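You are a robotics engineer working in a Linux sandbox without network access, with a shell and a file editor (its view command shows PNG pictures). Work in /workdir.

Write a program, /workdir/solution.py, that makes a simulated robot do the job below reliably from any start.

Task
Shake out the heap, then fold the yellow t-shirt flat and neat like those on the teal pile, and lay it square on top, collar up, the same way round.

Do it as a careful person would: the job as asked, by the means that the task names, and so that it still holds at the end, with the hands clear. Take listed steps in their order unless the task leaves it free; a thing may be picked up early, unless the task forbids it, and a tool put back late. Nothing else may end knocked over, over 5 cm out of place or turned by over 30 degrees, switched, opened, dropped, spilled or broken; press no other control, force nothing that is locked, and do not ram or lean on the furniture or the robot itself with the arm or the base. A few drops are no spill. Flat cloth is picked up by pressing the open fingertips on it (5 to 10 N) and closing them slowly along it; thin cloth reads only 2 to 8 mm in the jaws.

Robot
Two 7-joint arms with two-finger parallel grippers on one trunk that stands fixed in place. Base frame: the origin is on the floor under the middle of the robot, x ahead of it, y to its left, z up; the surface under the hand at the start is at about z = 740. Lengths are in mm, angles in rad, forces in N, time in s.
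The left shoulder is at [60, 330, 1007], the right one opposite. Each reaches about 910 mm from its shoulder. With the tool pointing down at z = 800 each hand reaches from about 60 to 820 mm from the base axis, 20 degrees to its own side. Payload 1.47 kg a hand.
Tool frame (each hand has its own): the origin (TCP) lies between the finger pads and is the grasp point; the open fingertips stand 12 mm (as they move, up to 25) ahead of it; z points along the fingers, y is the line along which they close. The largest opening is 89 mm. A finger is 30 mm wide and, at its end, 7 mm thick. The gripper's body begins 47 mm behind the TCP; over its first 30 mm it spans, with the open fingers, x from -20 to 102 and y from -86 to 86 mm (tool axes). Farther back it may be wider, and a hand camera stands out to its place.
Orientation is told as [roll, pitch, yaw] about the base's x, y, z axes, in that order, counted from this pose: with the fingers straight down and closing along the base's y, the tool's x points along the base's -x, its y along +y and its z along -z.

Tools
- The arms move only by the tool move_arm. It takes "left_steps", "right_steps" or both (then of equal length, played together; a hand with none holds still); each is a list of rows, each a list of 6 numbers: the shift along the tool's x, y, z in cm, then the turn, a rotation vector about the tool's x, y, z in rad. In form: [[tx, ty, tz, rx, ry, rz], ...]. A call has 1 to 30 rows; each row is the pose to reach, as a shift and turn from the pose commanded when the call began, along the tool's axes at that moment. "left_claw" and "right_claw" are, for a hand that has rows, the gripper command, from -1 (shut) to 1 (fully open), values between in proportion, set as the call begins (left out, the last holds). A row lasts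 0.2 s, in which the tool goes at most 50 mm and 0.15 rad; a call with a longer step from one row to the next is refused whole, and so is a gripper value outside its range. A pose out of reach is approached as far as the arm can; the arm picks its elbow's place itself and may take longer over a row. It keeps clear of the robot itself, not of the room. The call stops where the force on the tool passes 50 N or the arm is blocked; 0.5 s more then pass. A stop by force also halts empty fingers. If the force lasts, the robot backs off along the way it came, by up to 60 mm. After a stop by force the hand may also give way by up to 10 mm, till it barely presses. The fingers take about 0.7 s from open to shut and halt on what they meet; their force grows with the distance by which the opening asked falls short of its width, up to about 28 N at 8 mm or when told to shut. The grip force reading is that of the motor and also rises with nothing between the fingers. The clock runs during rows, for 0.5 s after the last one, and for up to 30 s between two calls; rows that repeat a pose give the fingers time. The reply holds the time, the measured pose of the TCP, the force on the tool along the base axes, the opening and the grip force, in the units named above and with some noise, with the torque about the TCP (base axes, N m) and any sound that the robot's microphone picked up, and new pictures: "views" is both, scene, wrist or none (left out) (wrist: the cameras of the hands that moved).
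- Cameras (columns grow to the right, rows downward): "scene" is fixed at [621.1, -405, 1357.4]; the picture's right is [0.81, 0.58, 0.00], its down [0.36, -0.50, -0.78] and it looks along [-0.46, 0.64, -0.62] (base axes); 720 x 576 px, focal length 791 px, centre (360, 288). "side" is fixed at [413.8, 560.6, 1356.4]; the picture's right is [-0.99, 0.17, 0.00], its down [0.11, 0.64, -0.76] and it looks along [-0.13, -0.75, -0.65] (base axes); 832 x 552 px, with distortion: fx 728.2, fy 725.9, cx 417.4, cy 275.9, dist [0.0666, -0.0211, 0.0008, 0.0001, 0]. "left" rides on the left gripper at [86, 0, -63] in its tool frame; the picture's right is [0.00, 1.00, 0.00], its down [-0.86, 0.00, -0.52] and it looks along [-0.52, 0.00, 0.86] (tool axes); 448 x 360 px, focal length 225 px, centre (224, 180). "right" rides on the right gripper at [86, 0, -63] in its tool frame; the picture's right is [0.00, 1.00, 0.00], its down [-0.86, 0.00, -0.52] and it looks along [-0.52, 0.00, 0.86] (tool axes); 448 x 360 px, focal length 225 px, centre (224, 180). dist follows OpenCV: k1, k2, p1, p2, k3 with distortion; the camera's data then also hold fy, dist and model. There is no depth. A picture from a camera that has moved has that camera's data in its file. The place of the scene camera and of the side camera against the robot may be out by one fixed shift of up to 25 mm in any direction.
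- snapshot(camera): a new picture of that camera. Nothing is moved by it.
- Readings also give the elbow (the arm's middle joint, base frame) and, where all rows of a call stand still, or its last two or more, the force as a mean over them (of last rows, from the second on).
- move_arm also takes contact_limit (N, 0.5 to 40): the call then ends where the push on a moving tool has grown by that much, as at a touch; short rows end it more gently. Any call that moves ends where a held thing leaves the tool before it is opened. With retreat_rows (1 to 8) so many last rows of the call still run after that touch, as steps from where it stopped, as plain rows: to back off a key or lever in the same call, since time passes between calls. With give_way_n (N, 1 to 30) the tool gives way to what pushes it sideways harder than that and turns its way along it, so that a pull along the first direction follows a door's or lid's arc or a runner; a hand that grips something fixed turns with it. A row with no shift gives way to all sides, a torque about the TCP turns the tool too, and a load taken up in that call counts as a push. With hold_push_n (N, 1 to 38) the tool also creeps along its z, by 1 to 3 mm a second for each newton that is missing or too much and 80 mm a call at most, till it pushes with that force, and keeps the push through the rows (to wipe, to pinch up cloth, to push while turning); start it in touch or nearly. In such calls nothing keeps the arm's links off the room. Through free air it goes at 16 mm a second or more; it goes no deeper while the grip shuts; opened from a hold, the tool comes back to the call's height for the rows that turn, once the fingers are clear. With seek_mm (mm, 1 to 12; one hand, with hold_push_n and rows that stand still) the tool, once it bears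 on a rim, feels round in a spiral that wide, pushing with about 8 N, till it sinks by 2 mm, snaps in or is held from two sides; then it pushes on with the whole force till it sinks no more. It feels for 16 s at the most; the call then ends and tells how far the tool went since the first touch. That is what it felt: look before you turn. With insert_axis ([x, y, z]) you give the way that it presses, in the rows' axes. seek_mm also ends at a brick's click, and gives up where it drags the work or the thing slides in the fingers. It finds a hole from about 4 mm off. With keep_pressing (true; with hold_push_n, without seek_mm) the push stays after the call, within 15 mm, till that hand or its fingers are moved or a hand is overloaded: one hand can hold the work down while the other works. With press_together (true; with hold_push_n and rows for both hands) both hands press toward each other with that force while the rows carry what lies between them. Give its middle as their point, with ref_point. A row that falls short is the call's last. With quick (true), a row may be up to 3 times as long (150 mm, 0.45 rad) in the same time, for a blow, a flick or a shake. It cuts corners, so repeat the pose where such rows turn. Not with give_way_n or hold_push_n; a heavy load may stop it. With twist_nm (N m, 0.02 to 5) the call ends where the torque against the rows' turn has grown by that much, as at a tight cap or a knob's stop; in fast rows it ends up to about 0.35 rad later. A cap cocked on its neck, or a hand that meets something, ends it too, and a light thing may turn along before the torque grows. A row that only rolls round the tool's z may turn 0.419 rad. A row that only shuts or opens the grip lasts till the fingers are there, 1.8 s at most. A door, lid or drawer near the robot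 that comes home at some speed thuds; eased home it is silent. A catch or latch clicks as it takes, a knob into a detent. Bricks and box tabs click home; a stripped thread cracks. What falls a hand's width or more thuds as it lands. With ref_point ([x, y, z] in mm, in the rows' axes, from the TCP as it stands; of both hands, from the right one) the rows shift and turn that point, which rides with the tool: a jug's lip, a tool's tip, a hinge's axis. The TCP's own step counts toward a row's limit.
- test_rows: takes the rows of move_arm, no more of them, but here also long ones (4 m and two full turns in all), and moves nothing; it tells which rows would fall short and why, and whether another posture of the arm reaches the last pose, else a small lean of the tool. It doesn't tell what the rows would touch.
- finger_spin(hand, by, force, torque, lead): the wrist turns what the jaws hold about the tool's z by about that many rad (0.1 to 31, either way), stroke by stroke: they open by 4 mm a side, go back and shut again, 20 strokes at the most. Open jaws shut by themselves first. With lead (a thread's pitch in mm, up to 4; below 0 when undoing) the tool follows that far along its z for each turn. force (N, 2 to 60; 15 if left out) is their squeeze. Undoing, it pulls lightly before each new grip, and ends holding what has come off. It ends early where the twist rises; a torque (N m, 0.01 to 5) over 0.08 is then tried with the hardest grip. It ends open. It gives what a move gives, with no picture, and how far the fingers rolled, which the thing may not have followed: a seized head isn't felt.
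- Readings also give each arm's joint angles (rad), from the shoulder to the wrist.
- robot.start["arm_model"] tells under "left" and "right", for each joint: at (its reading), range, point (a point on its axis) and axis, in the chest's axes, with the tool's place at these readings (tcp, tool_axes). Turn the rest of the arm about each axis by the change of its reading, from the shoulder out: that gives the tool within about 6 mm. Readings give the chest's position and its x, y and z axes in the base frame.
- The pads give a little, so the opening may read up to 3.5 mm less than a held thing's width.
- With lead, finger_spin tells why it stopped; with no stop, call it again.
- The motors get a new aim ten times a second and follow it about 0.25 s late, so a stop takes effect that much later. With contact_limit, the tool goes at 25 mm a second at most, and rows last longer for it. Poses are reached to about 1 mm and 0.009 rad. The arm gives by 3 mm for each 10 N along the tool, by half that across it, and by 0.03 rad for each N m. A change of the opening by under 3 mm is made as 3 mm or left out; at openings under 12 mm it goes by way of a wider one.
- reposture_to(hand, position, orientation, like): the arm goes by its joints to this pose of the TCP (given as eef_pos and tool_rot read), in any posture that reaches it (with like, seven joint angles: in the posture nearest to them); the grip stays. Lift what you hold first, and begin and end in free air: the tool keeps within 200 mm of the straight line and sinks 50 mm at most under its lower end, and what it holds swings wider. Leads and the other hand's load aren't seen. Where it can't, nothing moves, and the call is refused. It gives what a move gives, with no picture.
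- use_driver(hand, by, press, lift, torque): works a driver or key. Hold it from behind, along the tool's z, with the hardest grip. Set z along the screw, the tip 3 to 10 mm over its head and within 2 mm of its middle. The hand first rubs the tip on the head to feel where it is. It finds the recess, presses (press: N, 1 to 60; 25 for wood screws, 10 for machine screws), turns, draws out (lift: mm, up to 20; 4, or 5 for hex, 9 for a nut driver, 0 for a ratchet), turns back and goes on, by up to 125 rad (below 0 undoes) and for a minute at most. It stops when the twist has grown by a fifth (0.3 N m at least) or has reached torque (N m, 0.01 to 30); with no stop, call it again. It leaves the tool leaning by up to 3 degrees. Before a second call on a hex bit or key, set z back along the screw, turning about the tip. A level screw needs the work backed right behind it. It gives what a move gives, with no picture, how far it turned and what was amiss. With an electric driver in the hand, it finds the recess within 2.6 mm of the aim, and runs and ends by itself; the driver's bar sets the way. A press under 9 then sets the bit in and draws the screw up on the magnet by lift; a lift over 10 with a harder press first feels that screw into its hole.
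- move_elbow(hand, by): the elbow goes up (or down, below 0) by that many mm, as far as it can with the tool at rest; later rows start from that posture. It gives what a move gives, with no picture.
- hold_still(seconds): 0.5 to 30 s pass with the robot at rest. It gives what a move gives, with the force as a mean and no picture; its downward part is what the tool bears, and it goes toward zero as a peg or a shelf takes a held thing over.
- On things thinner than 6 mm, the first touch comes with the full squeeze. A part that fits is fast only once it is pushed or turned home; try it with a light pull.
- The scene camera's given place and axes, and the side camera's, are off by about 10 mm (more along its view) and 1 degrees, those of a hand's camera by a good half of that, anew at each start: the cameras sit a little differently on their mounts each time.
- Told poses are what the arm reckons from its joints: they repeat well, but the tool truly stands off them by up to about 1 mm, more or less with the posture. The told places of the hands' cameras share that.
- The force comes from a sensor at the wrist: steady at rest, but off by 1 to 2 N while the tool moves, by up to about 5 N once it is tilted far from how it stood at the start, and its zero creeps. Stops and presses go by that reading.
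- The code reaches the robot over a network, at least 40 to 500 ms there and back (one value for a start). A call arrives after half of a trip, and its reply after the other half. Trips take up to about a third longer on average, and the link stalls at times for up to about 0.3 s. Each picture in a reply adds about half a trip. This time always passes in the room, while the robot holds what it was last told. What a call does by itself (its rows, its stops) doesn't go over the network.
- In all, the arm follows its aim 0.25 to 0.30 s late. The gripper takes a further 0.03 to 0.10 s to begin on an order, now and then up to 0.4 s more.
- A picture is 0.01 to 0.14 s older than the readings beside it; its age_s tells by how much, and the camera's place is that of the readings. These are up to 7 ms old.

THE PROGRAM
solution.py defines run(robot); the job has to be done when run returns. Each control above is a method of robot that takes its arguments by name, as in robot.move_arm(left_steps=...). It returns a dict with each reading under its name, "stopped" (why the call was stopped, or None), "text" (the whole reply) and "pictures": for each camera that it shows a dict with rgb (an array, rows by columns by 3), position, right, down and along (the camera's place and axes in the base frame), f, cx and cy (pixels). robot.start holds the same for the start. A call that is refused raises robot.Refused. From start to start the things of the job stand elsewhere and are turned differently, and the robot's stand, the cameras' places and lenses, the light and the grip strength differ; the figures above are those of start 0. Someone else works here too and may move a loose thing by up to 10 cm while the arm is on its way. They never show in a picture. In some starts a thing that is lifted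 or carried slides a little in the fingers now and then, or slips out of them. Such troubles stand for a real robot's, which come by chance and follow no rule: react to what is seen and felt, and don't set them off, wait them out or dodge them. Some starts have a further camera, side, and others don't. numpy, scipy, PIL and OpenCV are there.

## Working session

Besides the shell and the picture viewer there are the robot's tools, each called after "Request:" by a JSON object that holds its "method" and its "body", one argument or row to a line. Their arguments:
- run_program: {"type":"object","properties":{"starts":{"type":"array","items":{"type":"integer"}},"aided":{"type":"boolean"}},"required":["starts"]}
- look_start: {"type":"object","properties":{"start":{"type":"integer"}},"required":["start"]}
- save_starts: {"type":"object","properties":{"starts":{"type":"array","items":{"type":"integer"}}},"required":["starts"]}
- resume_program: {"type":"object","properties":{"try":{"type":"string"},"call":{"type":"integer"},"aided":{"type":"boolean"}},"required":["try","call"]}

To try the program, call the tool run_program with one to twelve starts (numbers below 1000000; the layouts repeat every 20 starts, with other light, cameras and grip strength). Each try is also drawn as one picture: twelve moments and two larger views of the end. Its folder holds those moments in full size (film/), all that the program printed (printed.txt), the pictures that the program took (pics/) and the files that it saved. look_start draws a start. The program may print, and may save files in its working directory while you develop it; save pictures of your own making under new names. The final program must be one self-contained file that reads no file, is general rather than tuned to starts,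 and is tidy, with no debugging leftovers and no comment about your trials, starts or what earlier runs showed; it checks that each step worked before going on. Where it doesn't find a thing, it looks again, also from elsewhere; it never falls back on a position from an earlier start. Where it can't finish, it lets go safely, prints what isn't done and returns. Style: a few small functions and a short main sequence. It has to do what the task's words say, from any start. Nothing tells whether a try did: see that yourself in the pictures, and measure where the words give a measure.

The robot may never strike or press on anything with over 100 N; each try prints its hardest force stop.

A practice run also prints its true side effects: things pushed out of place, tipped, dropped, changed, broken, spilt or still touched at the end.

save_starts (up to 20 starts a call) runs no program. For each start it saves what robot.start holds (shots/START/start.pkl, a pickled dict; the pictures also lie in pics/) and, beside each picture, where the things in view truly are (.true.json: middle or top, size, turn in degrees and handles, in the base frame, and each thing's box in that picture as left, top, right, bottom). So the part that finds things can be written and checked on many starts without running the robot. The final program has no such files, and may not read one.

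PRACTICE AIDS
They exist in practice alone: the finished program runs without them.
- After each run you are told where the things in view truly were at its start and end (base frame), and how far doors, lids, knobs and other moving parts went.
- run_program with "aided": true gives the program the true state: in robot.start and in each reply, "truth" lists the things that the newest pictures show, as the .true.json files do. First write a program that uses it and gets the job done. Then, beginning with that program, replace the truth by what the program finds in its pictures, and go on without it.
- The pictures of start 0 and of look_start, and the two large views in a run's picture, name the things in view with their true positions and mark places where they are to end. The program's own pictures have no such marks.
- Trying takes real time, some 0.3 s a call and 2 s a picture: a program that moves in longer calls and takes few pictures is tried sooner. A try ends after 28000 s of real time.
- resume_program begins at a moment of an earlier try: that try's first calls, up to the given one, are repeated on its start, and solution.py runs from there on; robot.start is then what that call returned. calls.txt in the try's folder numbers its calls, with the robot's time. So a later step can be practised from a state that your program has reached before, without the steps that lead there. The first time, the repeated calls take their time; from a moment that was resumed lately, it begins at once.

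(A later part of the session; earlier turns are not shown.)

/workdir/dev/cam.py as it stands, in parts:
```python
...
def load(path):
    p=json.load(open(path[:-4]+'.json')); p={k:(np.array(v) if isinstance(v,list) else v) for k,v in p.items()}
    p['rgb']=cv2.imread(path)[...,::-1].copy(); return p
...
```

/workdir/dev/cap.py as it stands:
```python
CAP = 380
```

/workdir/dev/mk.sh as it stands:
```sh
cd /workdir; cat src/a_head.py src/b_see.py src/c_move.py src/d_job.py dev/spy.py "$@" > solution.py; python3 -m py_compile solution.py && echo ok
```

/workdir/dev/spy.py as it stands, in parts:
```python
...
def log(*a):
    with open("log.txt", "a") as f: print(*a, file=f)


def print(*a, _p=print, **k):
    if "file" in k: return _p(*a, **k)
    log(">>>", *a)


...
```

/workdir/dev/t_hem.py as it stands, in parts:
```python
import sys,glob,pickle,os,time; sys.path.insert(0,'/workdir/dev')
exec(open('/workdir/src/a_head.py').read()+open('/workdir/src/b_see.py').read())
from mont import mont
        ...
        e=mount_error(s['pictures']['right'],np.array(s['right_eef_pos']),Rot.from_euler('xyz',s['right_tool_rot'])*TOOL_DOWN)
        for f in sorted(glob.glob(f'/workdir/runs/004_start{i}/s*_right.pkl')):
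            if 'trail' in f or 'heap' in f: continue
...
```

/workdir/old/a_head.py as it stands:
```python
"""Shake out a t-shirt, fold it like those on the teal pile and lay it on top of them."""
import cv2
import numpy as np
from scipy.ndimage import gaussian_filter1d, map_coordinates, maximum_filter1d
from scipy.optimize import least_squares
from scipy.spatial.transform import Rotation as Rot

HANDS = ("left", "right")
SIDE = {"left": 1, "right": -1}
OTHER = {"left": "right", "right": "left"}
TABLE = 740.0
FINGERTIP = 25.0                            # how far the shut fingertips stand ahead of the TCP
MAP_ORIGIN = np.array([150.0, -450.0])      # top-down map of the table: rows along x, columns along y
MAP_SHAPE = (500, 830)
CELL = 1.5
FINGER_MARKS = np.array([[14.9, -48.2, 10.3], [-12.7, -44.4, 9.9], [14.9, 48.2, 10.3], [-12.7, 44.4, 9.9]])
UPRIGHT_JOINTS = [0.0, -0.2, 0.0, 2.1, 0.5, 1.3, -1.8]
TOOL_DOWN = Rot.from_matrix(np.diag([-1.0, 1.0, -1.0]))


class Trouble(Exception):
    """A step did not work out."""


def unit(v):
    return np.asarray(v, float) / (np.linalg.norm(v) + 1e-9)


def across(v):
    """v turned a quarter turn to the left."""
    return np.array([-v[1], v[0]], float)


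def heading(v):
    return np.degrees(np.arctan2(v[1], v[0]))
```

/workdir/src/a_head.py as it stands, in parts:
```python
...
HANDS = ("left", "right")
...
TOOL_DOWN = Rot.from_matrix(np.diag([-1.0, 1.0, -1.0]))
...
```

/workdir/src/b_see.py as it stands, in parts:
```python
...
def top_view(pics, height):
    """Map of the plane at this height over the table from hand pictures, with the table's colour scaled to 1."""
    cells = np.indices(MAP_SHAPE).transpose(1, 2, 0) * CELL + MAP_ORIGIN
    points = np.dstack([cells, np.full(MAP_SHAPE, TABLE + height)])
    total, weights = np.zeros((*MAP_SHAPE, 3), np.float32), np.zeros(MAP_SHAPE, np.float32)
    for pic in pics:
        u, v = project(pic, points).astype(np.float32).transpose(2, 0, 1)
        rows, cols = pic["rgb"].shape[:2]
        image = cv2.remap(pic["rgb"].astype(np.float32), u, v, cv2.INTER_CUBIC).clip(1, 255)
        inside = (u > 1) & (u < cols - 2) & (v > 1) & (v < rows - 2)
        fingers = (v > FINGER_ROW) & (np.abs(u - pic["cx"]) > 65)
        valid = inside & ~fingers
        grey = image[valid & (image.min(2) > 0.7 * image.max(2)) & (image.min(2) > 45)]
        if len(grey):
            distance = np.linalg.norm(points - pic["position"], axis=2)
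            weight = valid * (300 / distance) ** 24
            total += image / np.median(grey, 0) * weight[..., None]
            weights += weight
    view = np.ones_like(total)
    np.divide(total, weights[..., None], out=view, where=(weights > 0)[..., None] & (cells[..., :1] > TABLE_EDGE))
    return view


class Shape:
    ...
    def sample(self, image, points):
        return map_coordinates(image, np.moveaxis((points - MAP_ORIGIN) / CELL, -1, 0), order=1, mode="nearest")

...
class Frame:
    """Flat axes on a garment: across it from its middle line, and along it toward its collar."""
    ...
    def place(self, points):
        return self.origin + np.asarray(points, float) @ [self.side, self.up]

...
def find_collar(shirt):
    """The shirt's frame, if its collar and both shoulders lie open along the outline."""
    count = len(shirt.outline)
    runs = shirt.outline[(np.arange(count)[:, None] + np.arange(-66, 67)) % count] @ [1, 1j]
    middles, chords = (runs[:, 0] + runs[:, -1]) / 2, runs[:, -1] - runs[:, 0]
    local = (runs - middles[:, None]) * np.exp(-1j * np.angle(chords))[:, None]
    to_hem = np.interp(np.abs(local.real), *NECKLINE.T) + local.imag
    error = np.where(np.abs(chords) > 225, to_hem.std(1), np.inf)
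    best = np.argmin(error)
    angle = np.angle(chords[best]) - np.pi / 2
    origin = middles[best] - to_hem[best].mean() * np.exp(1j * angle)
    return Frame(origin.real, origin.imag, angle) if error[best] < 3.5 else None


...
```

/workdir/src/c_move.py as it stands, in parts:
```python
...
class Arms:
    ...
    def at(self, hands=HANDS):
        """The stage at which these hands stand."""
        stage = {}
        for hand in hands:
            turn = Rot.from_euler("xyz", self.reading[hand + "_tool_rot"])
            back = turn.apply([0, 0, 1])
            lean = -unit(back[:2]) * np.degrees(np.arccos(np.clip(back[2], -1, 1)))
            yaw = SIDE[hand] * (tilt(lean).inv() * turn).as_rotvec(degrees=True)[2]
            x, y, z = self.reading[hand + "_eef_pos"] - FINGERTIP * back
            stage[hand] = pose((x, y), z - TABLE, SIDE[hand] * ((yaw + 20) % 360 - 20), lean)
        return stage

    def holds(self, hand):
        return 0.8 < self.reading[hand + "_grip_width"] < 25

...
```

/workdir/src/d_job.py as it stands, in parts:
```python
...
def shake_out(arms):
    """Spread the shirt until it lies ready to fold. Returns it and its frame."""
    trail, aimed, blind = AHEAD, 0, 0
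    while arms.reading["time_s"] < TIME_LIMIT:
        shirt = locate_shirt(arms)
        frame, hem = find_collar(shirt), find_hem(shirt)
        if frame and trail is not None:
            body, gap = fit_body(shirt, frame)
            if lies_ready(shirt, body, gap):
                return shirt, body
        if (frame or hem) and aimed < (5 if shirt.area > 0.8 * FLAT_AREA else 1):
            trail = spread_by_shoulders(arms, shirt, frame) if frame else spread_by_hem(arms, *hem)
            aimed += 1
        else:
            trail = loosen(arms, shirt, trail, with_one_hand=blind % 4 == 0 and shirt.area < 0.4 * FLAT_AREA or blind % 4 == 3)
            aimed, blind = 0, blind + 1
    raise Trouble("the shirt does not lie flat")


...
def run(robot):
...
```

View /workdir/view/a.jpg

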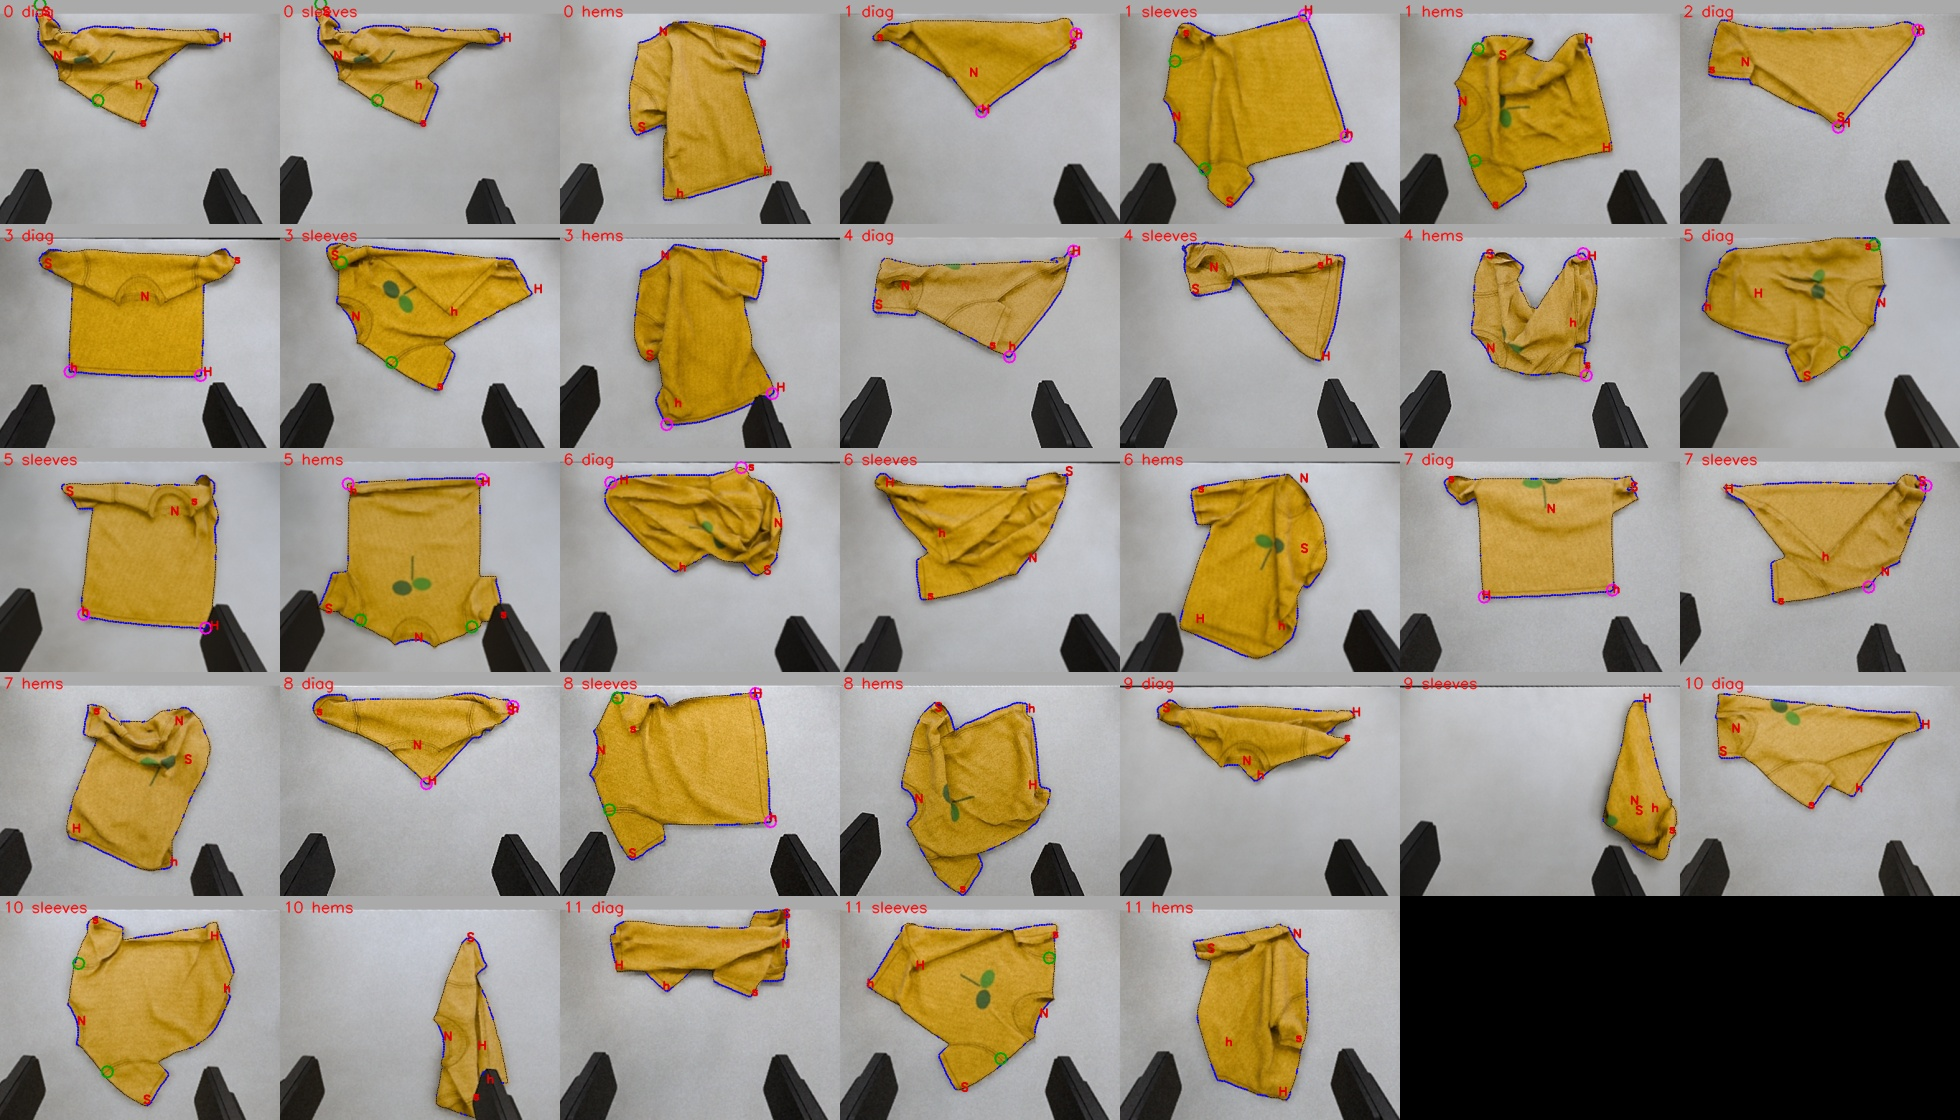

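```bash
cd /workdir; python3 - <<'E'
s=open('src/b_see.py').read()
s=s.replace('''    return Frame(origin.real, origin.imag, angle) if error[best] < 3.5 else None
''','''    frame = Frame(origin.real, origin.imag, angle)
    on_cloth = shirt.sample(shirt.mask, frame.place([[-125, 372], [125, 372]])).all()
    return frame if error[best] < 3.5 and on_cloth else None
''')
open('src/b_see.py','w').write(s)
s=open('src/d_job.py').read()
s=s.replace("if frame and trail is not None:","if frame:")
open('src/d_job.py','w').write(s)
E
cat > dev/mock.py <<'E'
import pickle,sys,glob,numpy as np,os,time
os.makedirs('/tmp/mock_start7',exist_ok=True); os.chdir('/tmp/mock_start7')
src=''.join(open('/workdir/src/'+f).read() for f in ('a_head.py','b_see.py','c_move.py','d_job.py'))
exec(src)
class Mock:
    class Refused(Exception): pass
    def __init__(s):
        s.start=pickle.load(open('/workdir/shots/7/start.pkl','rb')); s.r={k:v for k,v in s.start.items() if k!='pictures'}; s.r['stopped']=None
    def move_arm(s,**kw):
        k=3 if kw.get('quick') else 1
        for h in HANDS:
            rows=kw.get(h+'_steps')
            if rows is None: continue
            assert 1<=len(rows)<=30
            rows=np.array(rows); P=np.vstack([np.zeros(3),rows[:,:3]*10]); R=Rot.from_rotvec(np.vstack([np.zeros(3),rows[:,3:]]))
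            d=np.linalg.norm(np.diff(P,axis=0),axis=1).max(); a=(R[:-1].inv()*R[1:]).magnitude().max()
            assert d<=50*k and a<=.15*k,(d,a)
            R0=Rot.from_euler('xyz',s.r[h+'_tool_rot'])*TOOL_DOWN
            s.r[h+'_eef_pos']=np.array(s.r[h+'_eef_pos'])+R0.apply(P[-1]); s.r[h+'_tool_rot']=(R0*R[-1]*TOOL_DOWN.inv()).as_euler('xyz')
            if h+'_claw' in kw:
                assert -1<=kw[h+'_claw']<=1
                s.r[h+'_grip_width']=max(3,(kw[h+'_claw']+1)*44.5)
            n=len(rows)
        s.r['time_s']+=n*.2+.5
        f=sys._getframe(1); names=[]
        while f.f_code.co_name!='run': names.append(f.f_code.co_name); f=f.f_back
        print(round(s.r['time_s']),'/'.join(names[::-1][1:-1]),*[np.round(p).astype(int) for p in Arms.at(type('A',(),{'reading':s.r})).values()])
        return dict(s.r)
    def reposture_to(s,**kw): return dict(s.r)
    def hold_still(s,**kw): return dict(s.r)
    def snapshot(s,camera): return s.start
seq=sys.argv[1:]
real=top_view
def top_view(pics,h):
    f=seq.pop(0)
    if f=='heap': return real([Mock().start['pictures'][c] for c in HANDS],h)
    return real(pickle.load(open('/workdir/runs/'+f+'.pkl','rb'))['pics'],h)
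t=time.time()
try: run(Mock())
except IndexError as e: print('end of pictures',e)
print(time.time()-t)
E
python3 dev/mock.py heap 011_start7/k057_side2 011_start7/k005_start 011_start7/k019_hem 011_start7/k038_flat 011_start7/k048_side1 011_start7/k057_side2 011_start7/k068_half 011_start7/k094_end 011_start7/k094_end 013_start7/k024_end 2>&1 | cut -c1-170
```

```text
4 locate_shirt/look/go [450 338 321  90   0 -31] [ 450 -288  321  -90    0   31]
6 loosen/pull_out/go [512   9 120  81   0   0] [ 360 -430  280  -90    0    0]
7 loosen/pull_out/go [512   9   0  81   0   0] [ 360 -430  280  -90    0    0]
8 loosen/pull_out/close_on_cloth [512   9  -6  81   0   0] [ 360 -430  280  -90    0    0]
10 loosen/pull_out/close_on_cloth [512   9  -6  81   0   0] [ 360 -430  280  -90    0    0]
13 loosen/pull_out/go [ 450 -105  540   81   19  -21] [ 360 -430  280  -90    0    0]
14 loosen/pull_out [ 450 -105  540   81   19  -21] [ 360 -430  280  -90    0    0]
18 loosen/pull_out/go [450 275  20  81   0   0] [ 360 -430  280  -90    0    0]
19 loosen/pull_out/release [450 275  20  81   0   0] [ 360 -430  280  -90    0    0]
21 loosen/pull_out/release/go [450 315  90  81   0   0] [ 360 -430  280  -90    0    0]
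22 locate_shirt/look/go [450 338 321  90   0 -31] [ 450 -288  321  -90    0   31]
27 loosen/spread/pinch/go [653 112   9 210   0   0] [ 341  -65    9 -150    0    0]
28 loosen/spread/pinch/close_on_cloth [653 112   3 210   0   0] [ 341  -65    3 -150    0    0]
29 loosen/spread/pinch/close_on_cloth [653 112   3 210   0   0] [ 341  -65    3 -150    0    0]
32 loosen/spread/go [450 192 435 270   0   0] [ 450 -142  435  -90    0    0]
36 loosen/spread/go [450 315 435 270   0   0] [ 450 -265  435  -90    0    0]
38 loosen/spread [450 312 435 270   0   0] [ 450 -262  435  -90    0    0]
42 loosen/spread/go [290 312   5 270  -8   1] [ 290 -262    5  -90   -6   -2]
43 loosen/spread/release [290 312   5 270  -8   1] [ 290 -262    5  -90   -6   -2]
45 loosen/spread/release/go [250 312  75 270 -10   1] [ 250 -262   75  -90   -8   -2]
51 locate_shirt/look/go [450 338 321  90   0 -31] [ 450 -288  321  -90    0   31]
57 spread_by_hem/spread/pinch/go [488 160   9  93   0   0] [ 502 -110    9 -267    0    0]
58 spread_by_hem/spread/pinch/close_on_cloth [488 160   3  93   0   0] [ 502 -110    3 -267    0    0]
60 spread_by_hem/spread/pinch/close_on_cloth [488 160   3  93   0   0] [ 502 -110    3 -267    0    0]
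64 spread_by_hem/spread/go [328  25 455 180   0   0] [ 572   25  455 -180   18   13]
66 spread_by_hem/spread/go [255  25 455 180   0   0] [ 645   25  455 -180   26   16]
68 spread_by_hem/spread [258  25 455 180   0   0] [ 642   25  455 -180   26   16]
72 spread_by_hem/spread/go [258 240   5 180  -9   4] [ 642  240    5 -180   21   21]
73 spread_by_hem/spread/release [258 240   5 180  -9   4] [ 642  240    5 -180   21   21]
75 spread_by_hem/spread/release/go [258 280  75 180  -9   4] [ 642  280   75 -180   27   27]
79 locate_shirt/look/go [450 338 321  90   0 -31] [ 450 -288  321  -90    0   31]
83 spread_by_shoulders/spread/pinch/go [296 151   9 180   0   0] [ 566  153    9 -180    1    1]
84 spread_by_shoulders/spread/pinch/close_on_cloth [296 151   3 180   0   0] [ 566  153    3 -180    1    1]
85 spread_by_shoulders/spread/pinch/close_on_cloth [296 151   3 180   0   0] [ 566  153    3 -180    1    1]
89 spread_by_shoulders/spread/go [450 147 420  90   0   0] [ 450  -98  420 -270    0    0]
91 spread_by_shoulders/spread/go [450 220 420  90   0   0] [ 450 -170  420 -270    0    0]
93 spread_by_shoulders/spread [450 217 420  90   0   0] [ 450 -167  420 -270    0    0]
97 spread_by_shoulders/spread/go [290 217   5  90  -2   1] [ 290 -167    5 -270    0    0]
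98 spread_by_shoulders/spread/release [290 217   5  90  -2   1] [ 290 -167    5 -270    0    0]
100 spread_by_shoulders/spread/release/go [250 217  75  90  -5   3] [ 250 -167   75 -270    0    0]
106 locate_shirt/look/go [450 338 321  90   0 -31] [ 450 -288  321  -90    0   31]
110 fold_side/fold_over/pinch/go [ 373 -178    9  181    0    0] [ 646 -117    9 -179    0    0]
111 fold_side/fold_over/pinch/close_on_cloth [ 373 -178    3  181    0    0] [ 646 -117    3 -179    0    0]
112 fold_side/fold_over/pinch/close_on_cloth [ 373 -178    3  181    0    0] [ 646 -117    3 -179    0    0]
115 fold_side/fold_over/go [360  24  20 181   0   0] [ 644  -29   14 -179    0    0]
116 fold_side/fold_over/release [360  24  20 181   0   0] [ 644  -29   14 -179    0    0]
118 fold_side/fold_over/release/go [359  64  90 181   0   0] [ 643   11   84 -179    0    0]
122 fold_side/look/go [464 255 281  90   0 -31] [ 464 -201  281  -90    0   31]
126 fold_side/fold_over/pinch/go [647 166   9 179   0   0] [ 375  220    9 -181    0    0]
127 fold_side/fold_over/pinch/close_on_cloth [647 166   3 179   0   0] [ 375  220    3 -181    0    0]
128 fold_side/fold_over/pinch/close_on_cloth [647 166   3 179   0   0] [ 375  220    3 -181    0    0]
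131 fold_side/fold_over/go [646  76  14 179   0   0] [ 362   30   30 -181    0    0]
132 fold_side/fold_over/release [646  76  14 179   0   0] [ 362   30   30 -181    0    0]
133 fold_side/fold_over/release/go [644  36  84 179   0   0] [ 361  -10  100 -181    0    0]
137 fold_side/look/go [466 248 281  90   0 -31] [ 466 -208  281  -90    0   31]
143 fold_hem_up/fold_over/pinch/go [655 111  14 275   0   0] [ 669  -40   14 -265    0    0]
145 fold_hem_up/fold_over/pinch/close_on_cloth [655 111   8 275   0   0] [ 669  -40    8 -265    0    0]
146 fold_hem_up/fold_over/pinch/close_on_cloth [655 111   8 275   0   0] [ 669  -40    8 -265    0    0]
150 fold_hem_up/fold_over/go [293  80  28 275   0   0] [ 307  -70   28 -265    0    0]
151 fold_hem_up/fold_over/release [293  80  28 275   0   0] [ 307  -70   28 -265    0    0]
152 fold_hem_up/fold_over/release/go [253  77  98 275   0   0] [ 267  -74   98 -265    0    0]
159 fold_hem_up/look/go [362 186 281  90   0 -31] [ 362 -170  281  -90    0   31]
161 look_at_pile/look/go [420 603 281  90   0 -31] [ 360 -430  280  -90    0    0]
162 look_at_pile/look/go [450 635 281  90   0 -31] [ 360 -430  280  -90    0    0]
168 pinch/go [438 105  21 272   0   0] [444 -59  21 -88  -2  45]
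169 pinch/close_on_cloth [438 105  15 272   0   0] [444 -59  15 -88  -2  45]
170 pinch/close_on_cloth [438 105  15 272   0   0] [444 -59  15 -88  -2  45]
173 go [328 101 262 272   0   0] [334 -63 262 -88  -2  45]
178 go [432 626 259 278   0   0] [456 464 259 -82  20  59]
179  [372 617 134 278   0   0] [396 456 134 -82  20  59]
181 go [353 615  54 278   0   0] [377 453  54 -82  -3  47]
182 release [353 615  54 278   0   0] [377 453  54 -82  -3  47]
184 release/go [314 609 124 278   0   0] [338 447 124 -82  -3  47]
190 look_at_pile/look/go [450 634 281  90   0 -31] [ 360 -430  280  -90    0    0]
Starting over: the shirt does not lie square on the pile
192 go [360 430 280  90   0   0] [ 360 -430  280  -90    0    0]
193 go [360 430 280  90   0   0] [ 360 -430  280  -90    0    0]
194 locate_shirt/look/go [450 338 321  90   0 -31] [ 450 -288  321  -90    0   31]
end of pictures pop from empty list
1.8294003009796143
```

```bash
cd /workdir; sh dev/mk.sh dev/cap.py
```

```text
ok
```

Request:
{"method": "run_program", "body": {
  "starts": [0,1,2,3,4,6,8,9,13,14,17,18],
  "aided": true
}}

```text
start 0: the program ran to its end; ended at 390 s after 158 calls; force stops 0; side effects: none; picture: runs/014_start0/film.png
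truly, at the start (base frame, mm): yellow t-shirt middle [417.0, 41.0, 772.0], its own corners (two of the hem, then the upper outer ends) [[496.0, 46.0, 741.0], [424.0, 37.0, 741.0], [368.0, 139.0, 741.0], [472.0, -36.0, 741.0]], the middle of its top edge [333.0, 63.0, 745.0], 20% lying open; folded teal t-shirt middle [425.0, 508.0, 771.0], turned -100.0 degrees; folded teal t-shirt middle [435.0, 505.0, 750.0], turned -103.0 degrees
truly, at the end (base frame, mm): yellow t-shirt middle [458.0, 109.0, 757.0], its own corners (two of the hem, then the upper outer ends) [[418.0, 41.0, 754.0], [472.0, 304.0, 761.0], [467.0, 304.0, 760.0], [441.0, -95.0, 741.0]], the middle of its top edge [542.0, 74.0, 742.0], 40% lying open; folded teal t-shirt middle [425.0, 508.0, 771.0], turned -100.0 degrees; folded teal t-shirt middle [435.0, 505.0, 750.0], turned -103.0 degrees

start 1: the program ran to its end; ended at 401 s after 162 calls; force stops 0; side effects: none; picture: runs/014_start1/film.png
truly, at the start (base frame, mm): yellow t-shirt middle [417.0, 41.0, 772.0], its own corners (two of the hem, then the upper outer ends) [[496.0, 46.0, 741.0], [424.0, 37.0, 741.0], [368.0, 139.0, 741.0], [472.0, -36.0, 741.0]], the middle of its top edge [333.0, 63.0, 745.0], 20% lying open; folded teal t-shirt middle [416.0, 542.0, 771.0], turned -96.0 degrees
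truly, at the end (base frame, mm): yellow t-shirt middle [440.0, 73.0, 757.0], its own corners (two of the hem, then the upper outer ends) [[438.0, -105.0, 742.0], [354.0, 14.0, 750.0], [455.0, 267.0, 746.0], [461.0, -54.0, 741.0]], the middle of its top edge [350.0, 73.0, 771.0], 33% lying open; folded teal t-shirt middle [416.0, 542.0, 771.0], turned -96.0 degrees; folded teal t-shirt middle [426.0, 539.0, 750.0], turned -99.0 degrees

start 2: the program ran to its end; ended at 382 s after 149 calls; force stops 0; side effects: tee is still touched; picture: runs/014_start2/film.png
truly, at the start (base frame, mm): yellow t-shirt middle [417.0, 41.0, 772.0], its own corners (two of the hem, then the upper outer ends) [[496.0, 46.0, 741.0], [424.0, 37.0, 741.0], [368.0, 139.0, 741.0], [472.0, -36.0, 741.0]], the middle of its top edge [333.0, 63.0, 745.0], 20% lying open; folded teal t-shirt middle [380.0, 544.0, 771.0], turned -105.0 degrees; folded teal t-shirt middle [389.0, 544.0, 750.0], turned -107.0 degrees
truly, at the end (base frame, mm): yellow t-shirt middle [462.0, 82.0, 754.0], its own corners (two of the hem, then the upper outer ends) [[390.0, -53.0, 742.0], [393.0, 12.0, 742.0], [459.0, 254.0, 754.0], [459.0, -56.0, 741.0]], the middle of its top edge [409.0, 146.0, 743.0], 31% lying open; folded teal t-shirt middle [380.0, 544.0, 771.0], turned -105.0 degrees; folded teal t-shirt middle [389.0, 544.0, 750.0], turned -107.0 degrees

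start 3: the program ran to its end; ended at 397 s after 158 calls; force stops 0; side effects: none; picture: runs/014_start3/film.png
truly, at the start (base frame, mm): yellow t-shirt middle [423.0, 59.0, 772.0], its own corners (two of the hem, then the upper outer ends) [[344.0, 55.0, 741.0], [416.0, 64.0, 741.0], [472.0, -39.0, 741.0], [368.0, 136.0, 741.0]], the middle of its top edge [507.0, 37.0, 745.0], 20% lying open
truly, at the end (base frame, mm): yellow t-shirt middle [379.0, 21.0, 746.0], its own corners (two of the hem, then the upper outer ends) [[598.0, -126.0, 742.0], [552.0, 179.0, 742.0], [274.0, 261.0, 758.0], [281.0, -228.0, 753.0]], the middle of its top edge [361.0, 21.0, 746.0], 74% lying open; folded teal t-shirt middle [396.0, 549.0, 771.0], turned -89.0 degrees; folded teal t-shirt middle [406.0, 553.0, 750.0], turned -92.0 degrees

start 4: the program ran to its end; ended at 409 s after 160 calls; force stops 0; side effects: none; picture: runs/014_start4/film.png
truly, at the start (base frame, mm): yellow t-shirt middle [423.0, 59.0, 772.0], its own corners (two of the hem, then the upper outer ends) [[344.0, 55.0, 741.0], [416.0, 64.0, 741.0], [472.0, -39.0, 741.0], [368.0, 136.0, 741.0]], the middle of its top edge [507.0, 37.0, 745.0], 20% lying open
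truly, at the end (base frame, mm): yellow t-shirt middle [441.0, 109.0, 757.0], its own corners (two of the hem, then the upper outer ends) [[477.0, -20.0, 742.0], [447.0, -91.0, 742.0], [379.0, 133.0, 741.0], [356.0, 251.0, 745.0]], the middle of its top edge [407.0, 264.0, 745.0], 36% lying open; folded teal t-shirt middle [376.0, 540.0, 771.0], turned -75.0 degrees; folded teal t-shirt middle [386.0, 552.0, 750.0], turned -77.0 degrees

start 6: the program ran to its end; ended at 404 s after 137 calls; force stops 0; side effects: none; picture: runs/014_start6/film.png
truly, at the start (base frame, mm): yellow t-shirt middle [423.0, 59.0, 772.0], its own corners (two of the hem, then the upper outer ends) [[344.0, 55.0, 741.0], [416.0, 64.0, 741.0], [472.0, -39.0, 741.0], [368.0, 136.0, 741.0]], the middle of its top edge [507.0, 37.0, 745.0], 20% lying open; folded teal t-shirt middle [432.0, 484.0, 771.0], turned -72.0 degrees; folded teal t-shirt middle [441.0, 495.0, 750.0], turned -74.0 degrees; tea towel middle [806.0, -232.0, 763.0], its own corners [[816.0, -93.0, 741.0], [737.0, -239.0, 741.0], [878.0, -339.0, 741.0], [884.0, -200.0, 752.0]], 23% lying open
truly, at the end (base frame, mm): yellow t-shirt middle [440.0, 87.0, 758.0], its own corners (two of the hem, then the upper outer ends) [[370.0, 22.0, 754.0], [444.0, -3.0, 742.0], [481.0, -94.0, 742.0], [466.0, 262.0, 753.0]], the middle of its top edge [452.0, 113.0, 741.0], 35% lying open; folded teal t-shirt middle [432.0, 484.0, 771.0], turned -72.0 degrees; folded teal t-shirt middle [441.0, 495.0, 750.0], turned -74.0 degrees

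start 8: the program ran to its end; ended at 381 s after 153 calls; force stops 0; side effects: tee is still touched; picture: runs/014_start8/film.png
truly, at the start (base frame, mm): yellow t-shirt middle [417.0, 41.0, 772.0], its own corners (two of the hem, then the upper outer ends) [[496.0, 46.0, 741.0], [424.0, 37.0, 741.0], [368.0, 139.0, 741.0], [472.0, -36.0, 741.0]], the middle of its top edge [333.0, 63.0, 745.0], 20% lying open; folded teal t-shirt middle [437.0, 517.0, 771.0], turned -70.0 degrees
truly, at the end (base frame, mm): yellow t-shirt middle [363.0, 23.0, 747.0], its own corners (two of the hem, then the upper outer ends) [[531.0, 183.0, 742.0], [534.0, -135.0, 743.0], [278.0, -184.0, 741.0], [292.0, 253.0, 750.0]], the middle of its top edge [370.0, 19.0, 746.0], 67% lying open; tea towel middle [806.0, -232.0, 763.0], its own corners [[816.0, -93.0, 741.0], [737.0, -239.0, 741.0], [878.0, -339.0, 741.0], [884.0, -200.0, 752.0]], 23% lying open; folded teal t-shirt middle [437.0, 517.0, 771.0], turned -70.0 degrees; folded teal t-shirt middle [445.0, 526.0, 750.0], turned -73.0 degrees

start 9: the program ran to its end; ended at 404 s after 165 calls; force stops 0; side effects: none; picture: runs/014_start9/film.png
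truly, at the start (base frame, mm): yellow t-shirt middle [417.0, 41.0, 772.0], its own corners (two of the hem, then the upper outer ends) [[496.0, 46.0, 741.0], [424.0, 37.0, 741.0], [368.0, 139.0, 741.0], [472.0, -36.0, 741.0]], the middle of its top edge [333.0, 63.0, 745.0], 20% lying open
truly, at the end (base frame, mm): yellow t-shirt middle [439.0, 11.0, 743.0], its own corners (two of the hem, then the upper outer ends) [[672.0, 144.0, 754.0], [658.0, -159.0, 745.0], [317.0, -224.0, 744.0], [340.0, 240.0, 741.0]], the middle of its top edge [247.0, 27.0, 743.0], 97% lying open; folded teal t-shirt middle [430.0, 517.0, 771.0], turned -65.0 degrees; folded teal t-shirt middle [438.0, 523.0, 750.0], turned -68.0 degrees

start 13: the program ran to its end; ended at 394 s after 145 calls; force stops 0; side effects: none; picture: runs/014_start13/film.png
truly, at the start (base frame, mm): yellow t-shirt middle [423.0, 59.0, 772.0], its own corners (two of the hem, then the upper outer ends) [[344.0, 55.0, 741.0], [416.0, 64.0, 741.0], [472.0, -39.0, 741.0], [368.0, 136.0, 741.0]], the middle of its top edge [507.0, 37.0, 745.0], 20% lying open; folded teal t-shirt middle [430.0, 481.0, 771.0], turned -70.0 degrees; folded teal t-shirt middle [438.0, 490.0, 750.0], turned -72.0 degrees
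truly, at the end (base frame, mm): yellow t-shirt middle [364.0, 17.0, 753.0], its own corners (two of the hem, then the upper outer ends) [[276.0, 70.0, 756.0], [268.0, -17.0, 748.0], [365.0, -10.0, 753.0], [338.0, 17.0, 766.0]], the middle of its top edge [253.0, 24.0, 742.0], 28% lying open; folded teal t-shirt middle [430.0, 481.0, 771.0], turned -70.0 degrees; folded teal t-shirt middle [438.0, 490.0, 750.0], turned -72.0 degrees

start 14: the program ran to its end; ended at 385 s after 156 calls; force stops 0; side effects: none; picture: runs/014_start14/film.png
truly, at the start (base frame, mm): yellow t-shirt middle [417.0, 41.0, 772.0], its own corners (two of the hem, then the upper outer ends) [[496.0, 45.0, 741.0], [424.0, 36.0, 741.0], [368.0, 139.0, 741.0], [472.0, -36.0, 741.0]], the middle of its top edge [333.0, 63.0, 745.0], 20% lying open
truly, at the end (base frame, mm): yellow t-shirt middle [439.0, 44.0, 745.0], its own corners (two of the hem, then the upper outer ends) [[669.0, 162.0, 743.0], [652.0, -35.0, 754.0], [339.0, 61.0, 760.0], [364.0, 237.0, 755.0]], the middle of its top edge [249.0, 29.0, 742.0], 76% lying open; folded teal t-shirt middle [407.0, 542.0, 771.0], turned -100.0 degrees; folded teal t-shirt middle [417.0, 540.0, 750.0], turned -103.0 degrees; tea towel middle [806.0, -232.0, 763.0], its own corners [[816.0, -94.0, 741.0], [737.0, -239.0, 741.0], [878.0, -340.0, 741.0], [884.0, -200.0, 752.0]], 23% lying open

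start 17: the program ran to its end; ended at 291 s after 118 calls; force stops 0; side effects: none; picture: runs/014_start17/film.png
truly, at the start (base frame, mm): yellow t-shirt middle [423.0, 59.0, 772.0], its own corners (two of the hem, then the upper outer ends) [[344.0, 55.0, 741.0], [416.0, 64.0, 741.0], [472.0, -39.0, 741.0], [368.0, 136.0, 741.0]], the middle of its top edge [507.0, 37.0, 745.0], 20% lying open; folded teal t-shirt middle [422.0, 544.0, 771.0], turned -105.0 degrees; folded teal t-shirt middle [432.0, 544.0, 750.0], turned -108.0 degrees
truly, at the end (base frame, mm): yellow t-shirt middle [403.0, 552.0, 794.0], its own corners (two of the hem, then the upper outer ends) [[488.0, 606.0, 790.0], [458.0, 463.0, 791.0], [429.0, 527.0, 786.0], [484.0, 554.0, 788.0]], the middle of its top edge [506.0, 493.0, 783.0], 32% lying open; folded teal t-shirt middle [417.0, 544.0, 771.0], turned -107.0 degrees; folded teal t-shirt middle [427.0, 545.0, 750.0], turned -110.0 degrees

start 18: the program ran to its end; ended at 392 s after 165 calls; force stops 0; side effects: none; picture: runs/014_start18/film.png
truly, at the start (base frame, mm): yellow t-shirt middle [423.0, 59.0, 772.0], its own corners (two of the hem, then the upper outer ends) [[344.0, 55.0, 741.0], [416.0, 64.0, 741.0], [472.0, -39.0, 741.0], [368.0, 136.0, 741.0]], the middle of its top edge [507.0, 37.0, 745.0], 20% lying open; folded teal t-shirt middle [431.0, 557.0, 771.0], turned -97.0 degrees; folded teal t-shirt middle [441.0, 553.0, 750.0], turned -100.0 degrees
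truly, at the end (base frame, mm): yellow t-shirt middle [304.0, 66.0, 751.0], its own corners (two of the hem, then the upper outer ends) [[467.0, 64.0, 742.0], [302.0, 248.0, 760.0], [283.0, 269.0, 742.0], [274.0, -209.0, 748.0]], the middle of its top edge [350.0, 28.0, 742.0], 41% lying open; folded teal t-shirt middle [431.0, 557.0, 771.0], turned -97.0 degrees; folded teal t-shirt middle [441.0, 553.0, 750.0], turned -100.0 degrees
```

```bash
cd /workdir; cat > dev/sum.py <<'E'
import sys,glob,re
for d in sorted(glob.glob(f'/workdir/runs/{sys.argv[1]}'+('' if '_' in sys.argv[1] else '_*')),key=lambda d:int(d.split('start')[-1].split('_')[0])):
    out=[];last=None;t=0
    for l in open(d+'/log.txt'):
        m=re.match(r'#(\d+) (\S+) t=([\d.]+)',l)
        if m:
            t=float(m.group(3)); tag=m.group(2)
            k=next((v for n,v in (('pull_out','P'),('spread_by_sh','S'),('spread_by_hem','H'),('loosen','G'),('fold_side','f'),('fold_hem','h'),('check_stack','?'),('stack','T'),('let_go',None),('locate',None)) if n in tag),None)
            if k and k!=last: out.append(k)
            last=k
        elif 'find_shirt' in l and out and out[-1] in 'PSHG': out.append(re.search(r'\(([\d.]+)',l).group(1)[1:] if not '(1.' in l else '1.0')
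        elif l.startswith('>>>'): out.append(f'[{t:.0f} {l[4:].strip().replace("Starting over: ","")[:70]}]')
        elif l.strip().startswith('!') or 'REFUSED' in l: out.append('!')
    print(d.split('start')[-1],' '.join(out).replace(' .','.'),f't={t:.0f}')
E
python3 dev/sum.py 014; grep -h -B1 '^ *!' runs/014_*/log.txt | cut -c1-260 | head -70
```

```text
0 P.3 H ! [56 a move ended early: out of reach] P.31 G.71 H ! [156 a move ended early: out of reach] P.28 H ! [223 a move ended early: out of reach] P.3 G.41 H [308 the cloth is not in the fingers] H ! [342 a move ended early: out of reach] P.4 t=390
1 P.31 H ! [54 a move ended early: out of reach] H ! [91 a move ended early: out of reach] P.37 G.66 H ! [187 a move ended early: out of reach] P.45 G.76 S.98 S 1.0 H ! [355 a move ended early: out of reach] P.34 t=401
2 P.33 G.63 G.73 P.33 P.41 G.69 S ! [230 a move ended early: out of reach] P.41 G.66 H ! [330 a move ended early: out of reach] P.31 G t=382
3 P.35 G.53 G.42 P.31 P.4 H ! [181 a move ended early: out of reach] P.36 H ! [251 a move ended early: out of reach] H ! [288 a move ended early: out of reach] P.37 G.63 G.78 t=396
4 P.36 H ! [59 a move ended early: out of reach] P.32 G.59 H ! [163 a move ended early: out of reach] H ! [203 a move ended early: out of reach] P.33 H ! [275 a move ended early: out of reach] P.29 G.57 H ! [365 a move ended early: out of reach] P.38 t=408
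6 P.29 G.55 G.72 S.98 H ! [192 a move ended early: out of reach] P.35 G.7 G.79 H ! [352 a move ended early: out of reach] P.35 t=402
8 P.3 G.49 G 1.0 S.98 S 1.0 H ! [200 a move ended early: out of reach] P.32 G.72 H ! [300 a move ended early: out of reach] P.34 G.69 H t=381
9 P.29 G.45 G.77 H ! [121 a move ended early: out of reach] H ! [157 a move ended early: out of reach] H ! [188 a move ended early: out of reach] P.36 H ! [258 a move ended early: out of reach] P.35 G.48 G.9 S 1.0 t=404
13 P.34 G.48 G.66 S.98 H ! [183 a move ended early: out of reach] P.38 G.62 S.97 f h t=393
14 P.31 G.47 G [90 the cloth is not in the fingers] P.26 G.5 G.58 P.37 P.54 S ! [293 a move ended early: out of reach] P.41 S 1.0 f t=384
17 P.33 G.53 G.69 P.44 S.96 f h T ? [291 The shirt lies folded on the pile.] t=291
18 P.3 G.75 S ! [83 a move ended early: out of reach] P.28 G.49 S.73 G.6 S ! [245 a move ended early: out of reach] H ! [279 a move ended early: out of reach] H ! [311 a move ended early: out of reach] P.31 G.42 t=392
#23 shake_out/spread_by_hem/spread t=56.1 wall=551 l:[ 596  -32 1239] w6.0 F[-2  0  0] r:[ 294  -65 1250] w3.2 F[2 0 0] 
      !left hand out of reach, approached as far as the arm can: row 2 (row 2: the arm is stretched; short by 30.0 mm and 0.0 rad)
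--
#63 shake_out/spread_by_hem/spread t=155.5 wall=1678 l:[ 301  114 1250] w3.6 F[1 0 0] r:[ 590   71 1236] w2.4 F[-2  0 -1] 
      !right hand out of reach, approached as far as the arm can: row 2 (row 2: the arm is stretched; short by 39.0 mm and 0.0 rad)
--
#89 shake_out/spread_by_hem/spread t=223.4 wall=2614 l:[ 618  -29 1238] w4.0 F[-2  1 -1] r:[ 271  -65 1250] w4.0 F[2 0 0] 
      !left hand out of reach, approached as far as the arm can: row 2 (row 2: the arm is stretched; short by 33.0 mm and 0.0 rad)
--
#138 shake_out/spread_by_hem/spread t=341.6 wall=3926 l:[ 608  -36 1238] w3.6 F[-2  0  0] r:[ 282  -64 1250] w3.2 F[1 0 0] 
      !left hand out of reach, approached as far as the arm can: row 2 (row 2: the arm is stretched; short by 26.0 mm and 0.0 rad)
--
#23 shake_out/spread_by_hem/spread t=53.8 wall=489 l:[ 592  -24 1237] w3.9 F[-1 -1 -1] r:[ 299  -65 1249] w2.8 F[2 0 0] 
      !left hand out of reach, approached as far as the arm can: row 2 (row 2: the arm is stretched; short by 39.0 mm and 0.0 rad)
--
#37 shake_out/spread_by_hem/spread t=91.4 wall=979 l:[ 623  -37 1240] w3.7 F[-1 -1 -1] r:[ 266  -64 1250] w3.7 F[ 1  0 -1] 
      !left hand out of reach, approached as far as the arm can: row 2 (row 2: the arm is stretched; short by 25.0 mm and 0.0 rad)
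--
#76 shake_out/spread_by_hem/spread t=186.8 wall=1811 l:[ 585  -31 1238] w3.9 F[-1 -1 -1] r:[ 307  -65 1249] w4.4 F[ 2  0 -1] 
      !left hand out of reach, approached as far as the arm can: row 2 (row 2: the arm is stretched; short by 31.0 mm and 0.0 rad)
--
#142 shake_out/spread_by_hem/spread t=354.9 wall=3618 l:[ 309  115 1250] w2.3 F[ 1  0 -1] r:[ 581   77 1236] w2.8 F[-2 -1 -2] 
      !right hand out of reach, approached as far as the arm can: row 2 (row 2: the arm is stretched; short by 35.0 mm and 0.0 rad)
--
#63 shake_out/spread_by_hem/spread t=183.4 wall=1504 l:[ 585  -30 1237] w2.4 F[-3 -1 -1] r:[ 308  -66 1250] w3.1 F[ 2  1 -1] 
      !left hand out of reach, approached as far as the arm can: row 2 (row 2: the arm is stretched; short by 33.0 mm and 0.0 rad)
--
#114 shake_out/spread_by_shoulders/spread t=293.4 wall=2776 l:[ 302  115 1215] w2.7 F[2 0 0] r:[ 589   77 1201] w2.7 F[-2  1  0] 
      !right hand out of reach, approached as far as the arm can: row 2 (row 2: the arm is stretched; short by 36.0 mm and 0.0 rad)
--
#37 shake_out/spread_by_shoulders/spread t=82.6 wall=849 l:[ 301  114 1216] w4.0 F[2 0 0] r:[ 590   76 1202] w3.1 F[-2  0  0] 
      !right hand out of reach, approached as far as the arm can: row 2 (row 2: the arm is stretched; short by 36.0 mm and 0.0 rad)
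--
#104 shake_out/spread_by_shoulders/spread t=244.9 wall=2796 l:[ 590  -35 1204] w3.1 F[-1  0 -1] r:[ 303  -66 1215] w4.3 F[ 2  0 -1] 
      !left hand out of reach, approached as far as the arm can: row 2 (row 2: the arm is stretched; short by 28.0 mm and 0.0 rad)
--
#118 shake_out/spread_by_hem/spread t=278.8 wall=3311 l:[ 581  -33 1240] w6.0 F[-1  0 -1] r:[ 312  -65 1250] w2.9 F[ 1  0 -1] 
      !left hand out of reach, approached as far as the arm can: row 2 (row 2: the arm is stretched; short by 27.0 mm and 0.0 rad)
--
#132 shake_out/spread_by_hem/spread t=311.3 wall=3716 l:[ 570  -29 1238] w6.0 F[-2  0  0] r:[ 323  -65 1250] w4.3 F[ 1  1 -1] 
      !left hand out of reach, approached as far as the arm can: row 2 (row 2: the arm is stretched; short by 33.0 mm and 0.0 rad)
--
#88 shake_out/spread_by_shoulders/spread t=230.1 wall=1951 l:[ 590  -32 1204] w3.1 F[-2  0  0] r:[ 303  -65 1216] w2.8 F[2 0 0] 
      !left hand out of reach, approached as far as the arm can: row 2 (row 2: the arm is stretched; short by 31.0 mm and 0.0 rad)
--
#128 shake_out/spread_by_hem/spread t=329.8 wall=3206 l:[ 579  -37 1240] w3.1 F[-1  0  0] r:[ 312  -65 1249] w2.8 F[ 1  0 -1] 
      !left hand out of reach, approached as far as the arm can: row 2 (row 2: the arm is stretched; short by 25.0 mm and 0.0 rad)
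--
#73 shake_out/spread_by_hem/spread t=181.1 wall=1564 l:[ 308  115 1250] w3.3 F[ 2 -1 -1] r:[ 582   74 1236] w2.4 F[-1  0  0] 
      !right hand out of reach, approached as far as the arm can: row 2 (row 2: the arm is stretched; short by 37.0 mm and 0.0 rad)
--
#98 shake_out/spread_by_hem/spread t=250.8 wall=2434 l:[ 615  -29 1237] w3.6 F[-2  0  0] r:[ 274  -65 1250] w3.6 F[2 0 0] 
      !left hand out of reach, approached as far as the arm can: row 2 (row 2: the arm is stretched; short by 33.0 mm and 0.0 rad)
--
#112 shake_out/spread_by_hem/spread t=287.9 wall=2997 l:[ 633  -27 1235] w2.7 F[-2  0  0] r:[ 254  -65 1250] w2.1 F[2 0 0] 
      !left hand out of reach, approached as far as the arm can: row 2 (row 2: the arm is stretched; short by 36.0 mm and 0.0 rad)
--
#23 shake_out/spread_by_hem/spread t=59.2 wall=575 l:[ 576  -25 1236] w3.2 F[-2  0  0] r:[ 316  -65 1249] w3.6 F[2 0 0] 
      !left hand out of reach, approached as far as the arm can: row 2 (row 2: the arm is stretched; short by 39.0 mm and 0.0 rad)
--
#63 shake_out/spread_by_hem/spread t=163.4 wall=1647 l:[ 592  -37 1240] w2.9 F[-2 -1  0] r:[ 299  -64 1250] w2.3 F[ 2  0 -1] 
      !left hand out of reach, approached as far as the arm can: row 2 (row 2: the arm is stretched; short by 25.0 mm and 0.0 rad)
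--
#77 shake_out/spread_by_hem/spread t=203.0 wall=2101 l:[ 636  -36 1238] w4.0 F[-1  0  0] r:[ 253  -65 1250] w3.2 F[1 0 0] 
      !left hand out of reach, approached as far as the arm can: row 2 (row 2: the arm is stretched; short by 26.0 mm and 0.0 rad)
--
#103 shake_out/spread_by_hem/spread t=274.8 wall=3028 l:[ 643  -31 1236] w2.3 F[0 0 0] r:[ 247  -65 1249] w3.6 F[ 0  0 -1] 
      !left hand out of reach, approached as far as the arm can: row 2 (row 2: the arm is stretched; short by 31.0 mm and 0.0 rad)
--
#141 shake_out/spread_by_hem/spread t=365.3 wall=3857 l:[ 288 -175  933] w4.4 F[ 0 -1  0] r:[536 -20 948] w2.3 F[ 0  0 -1] 
```

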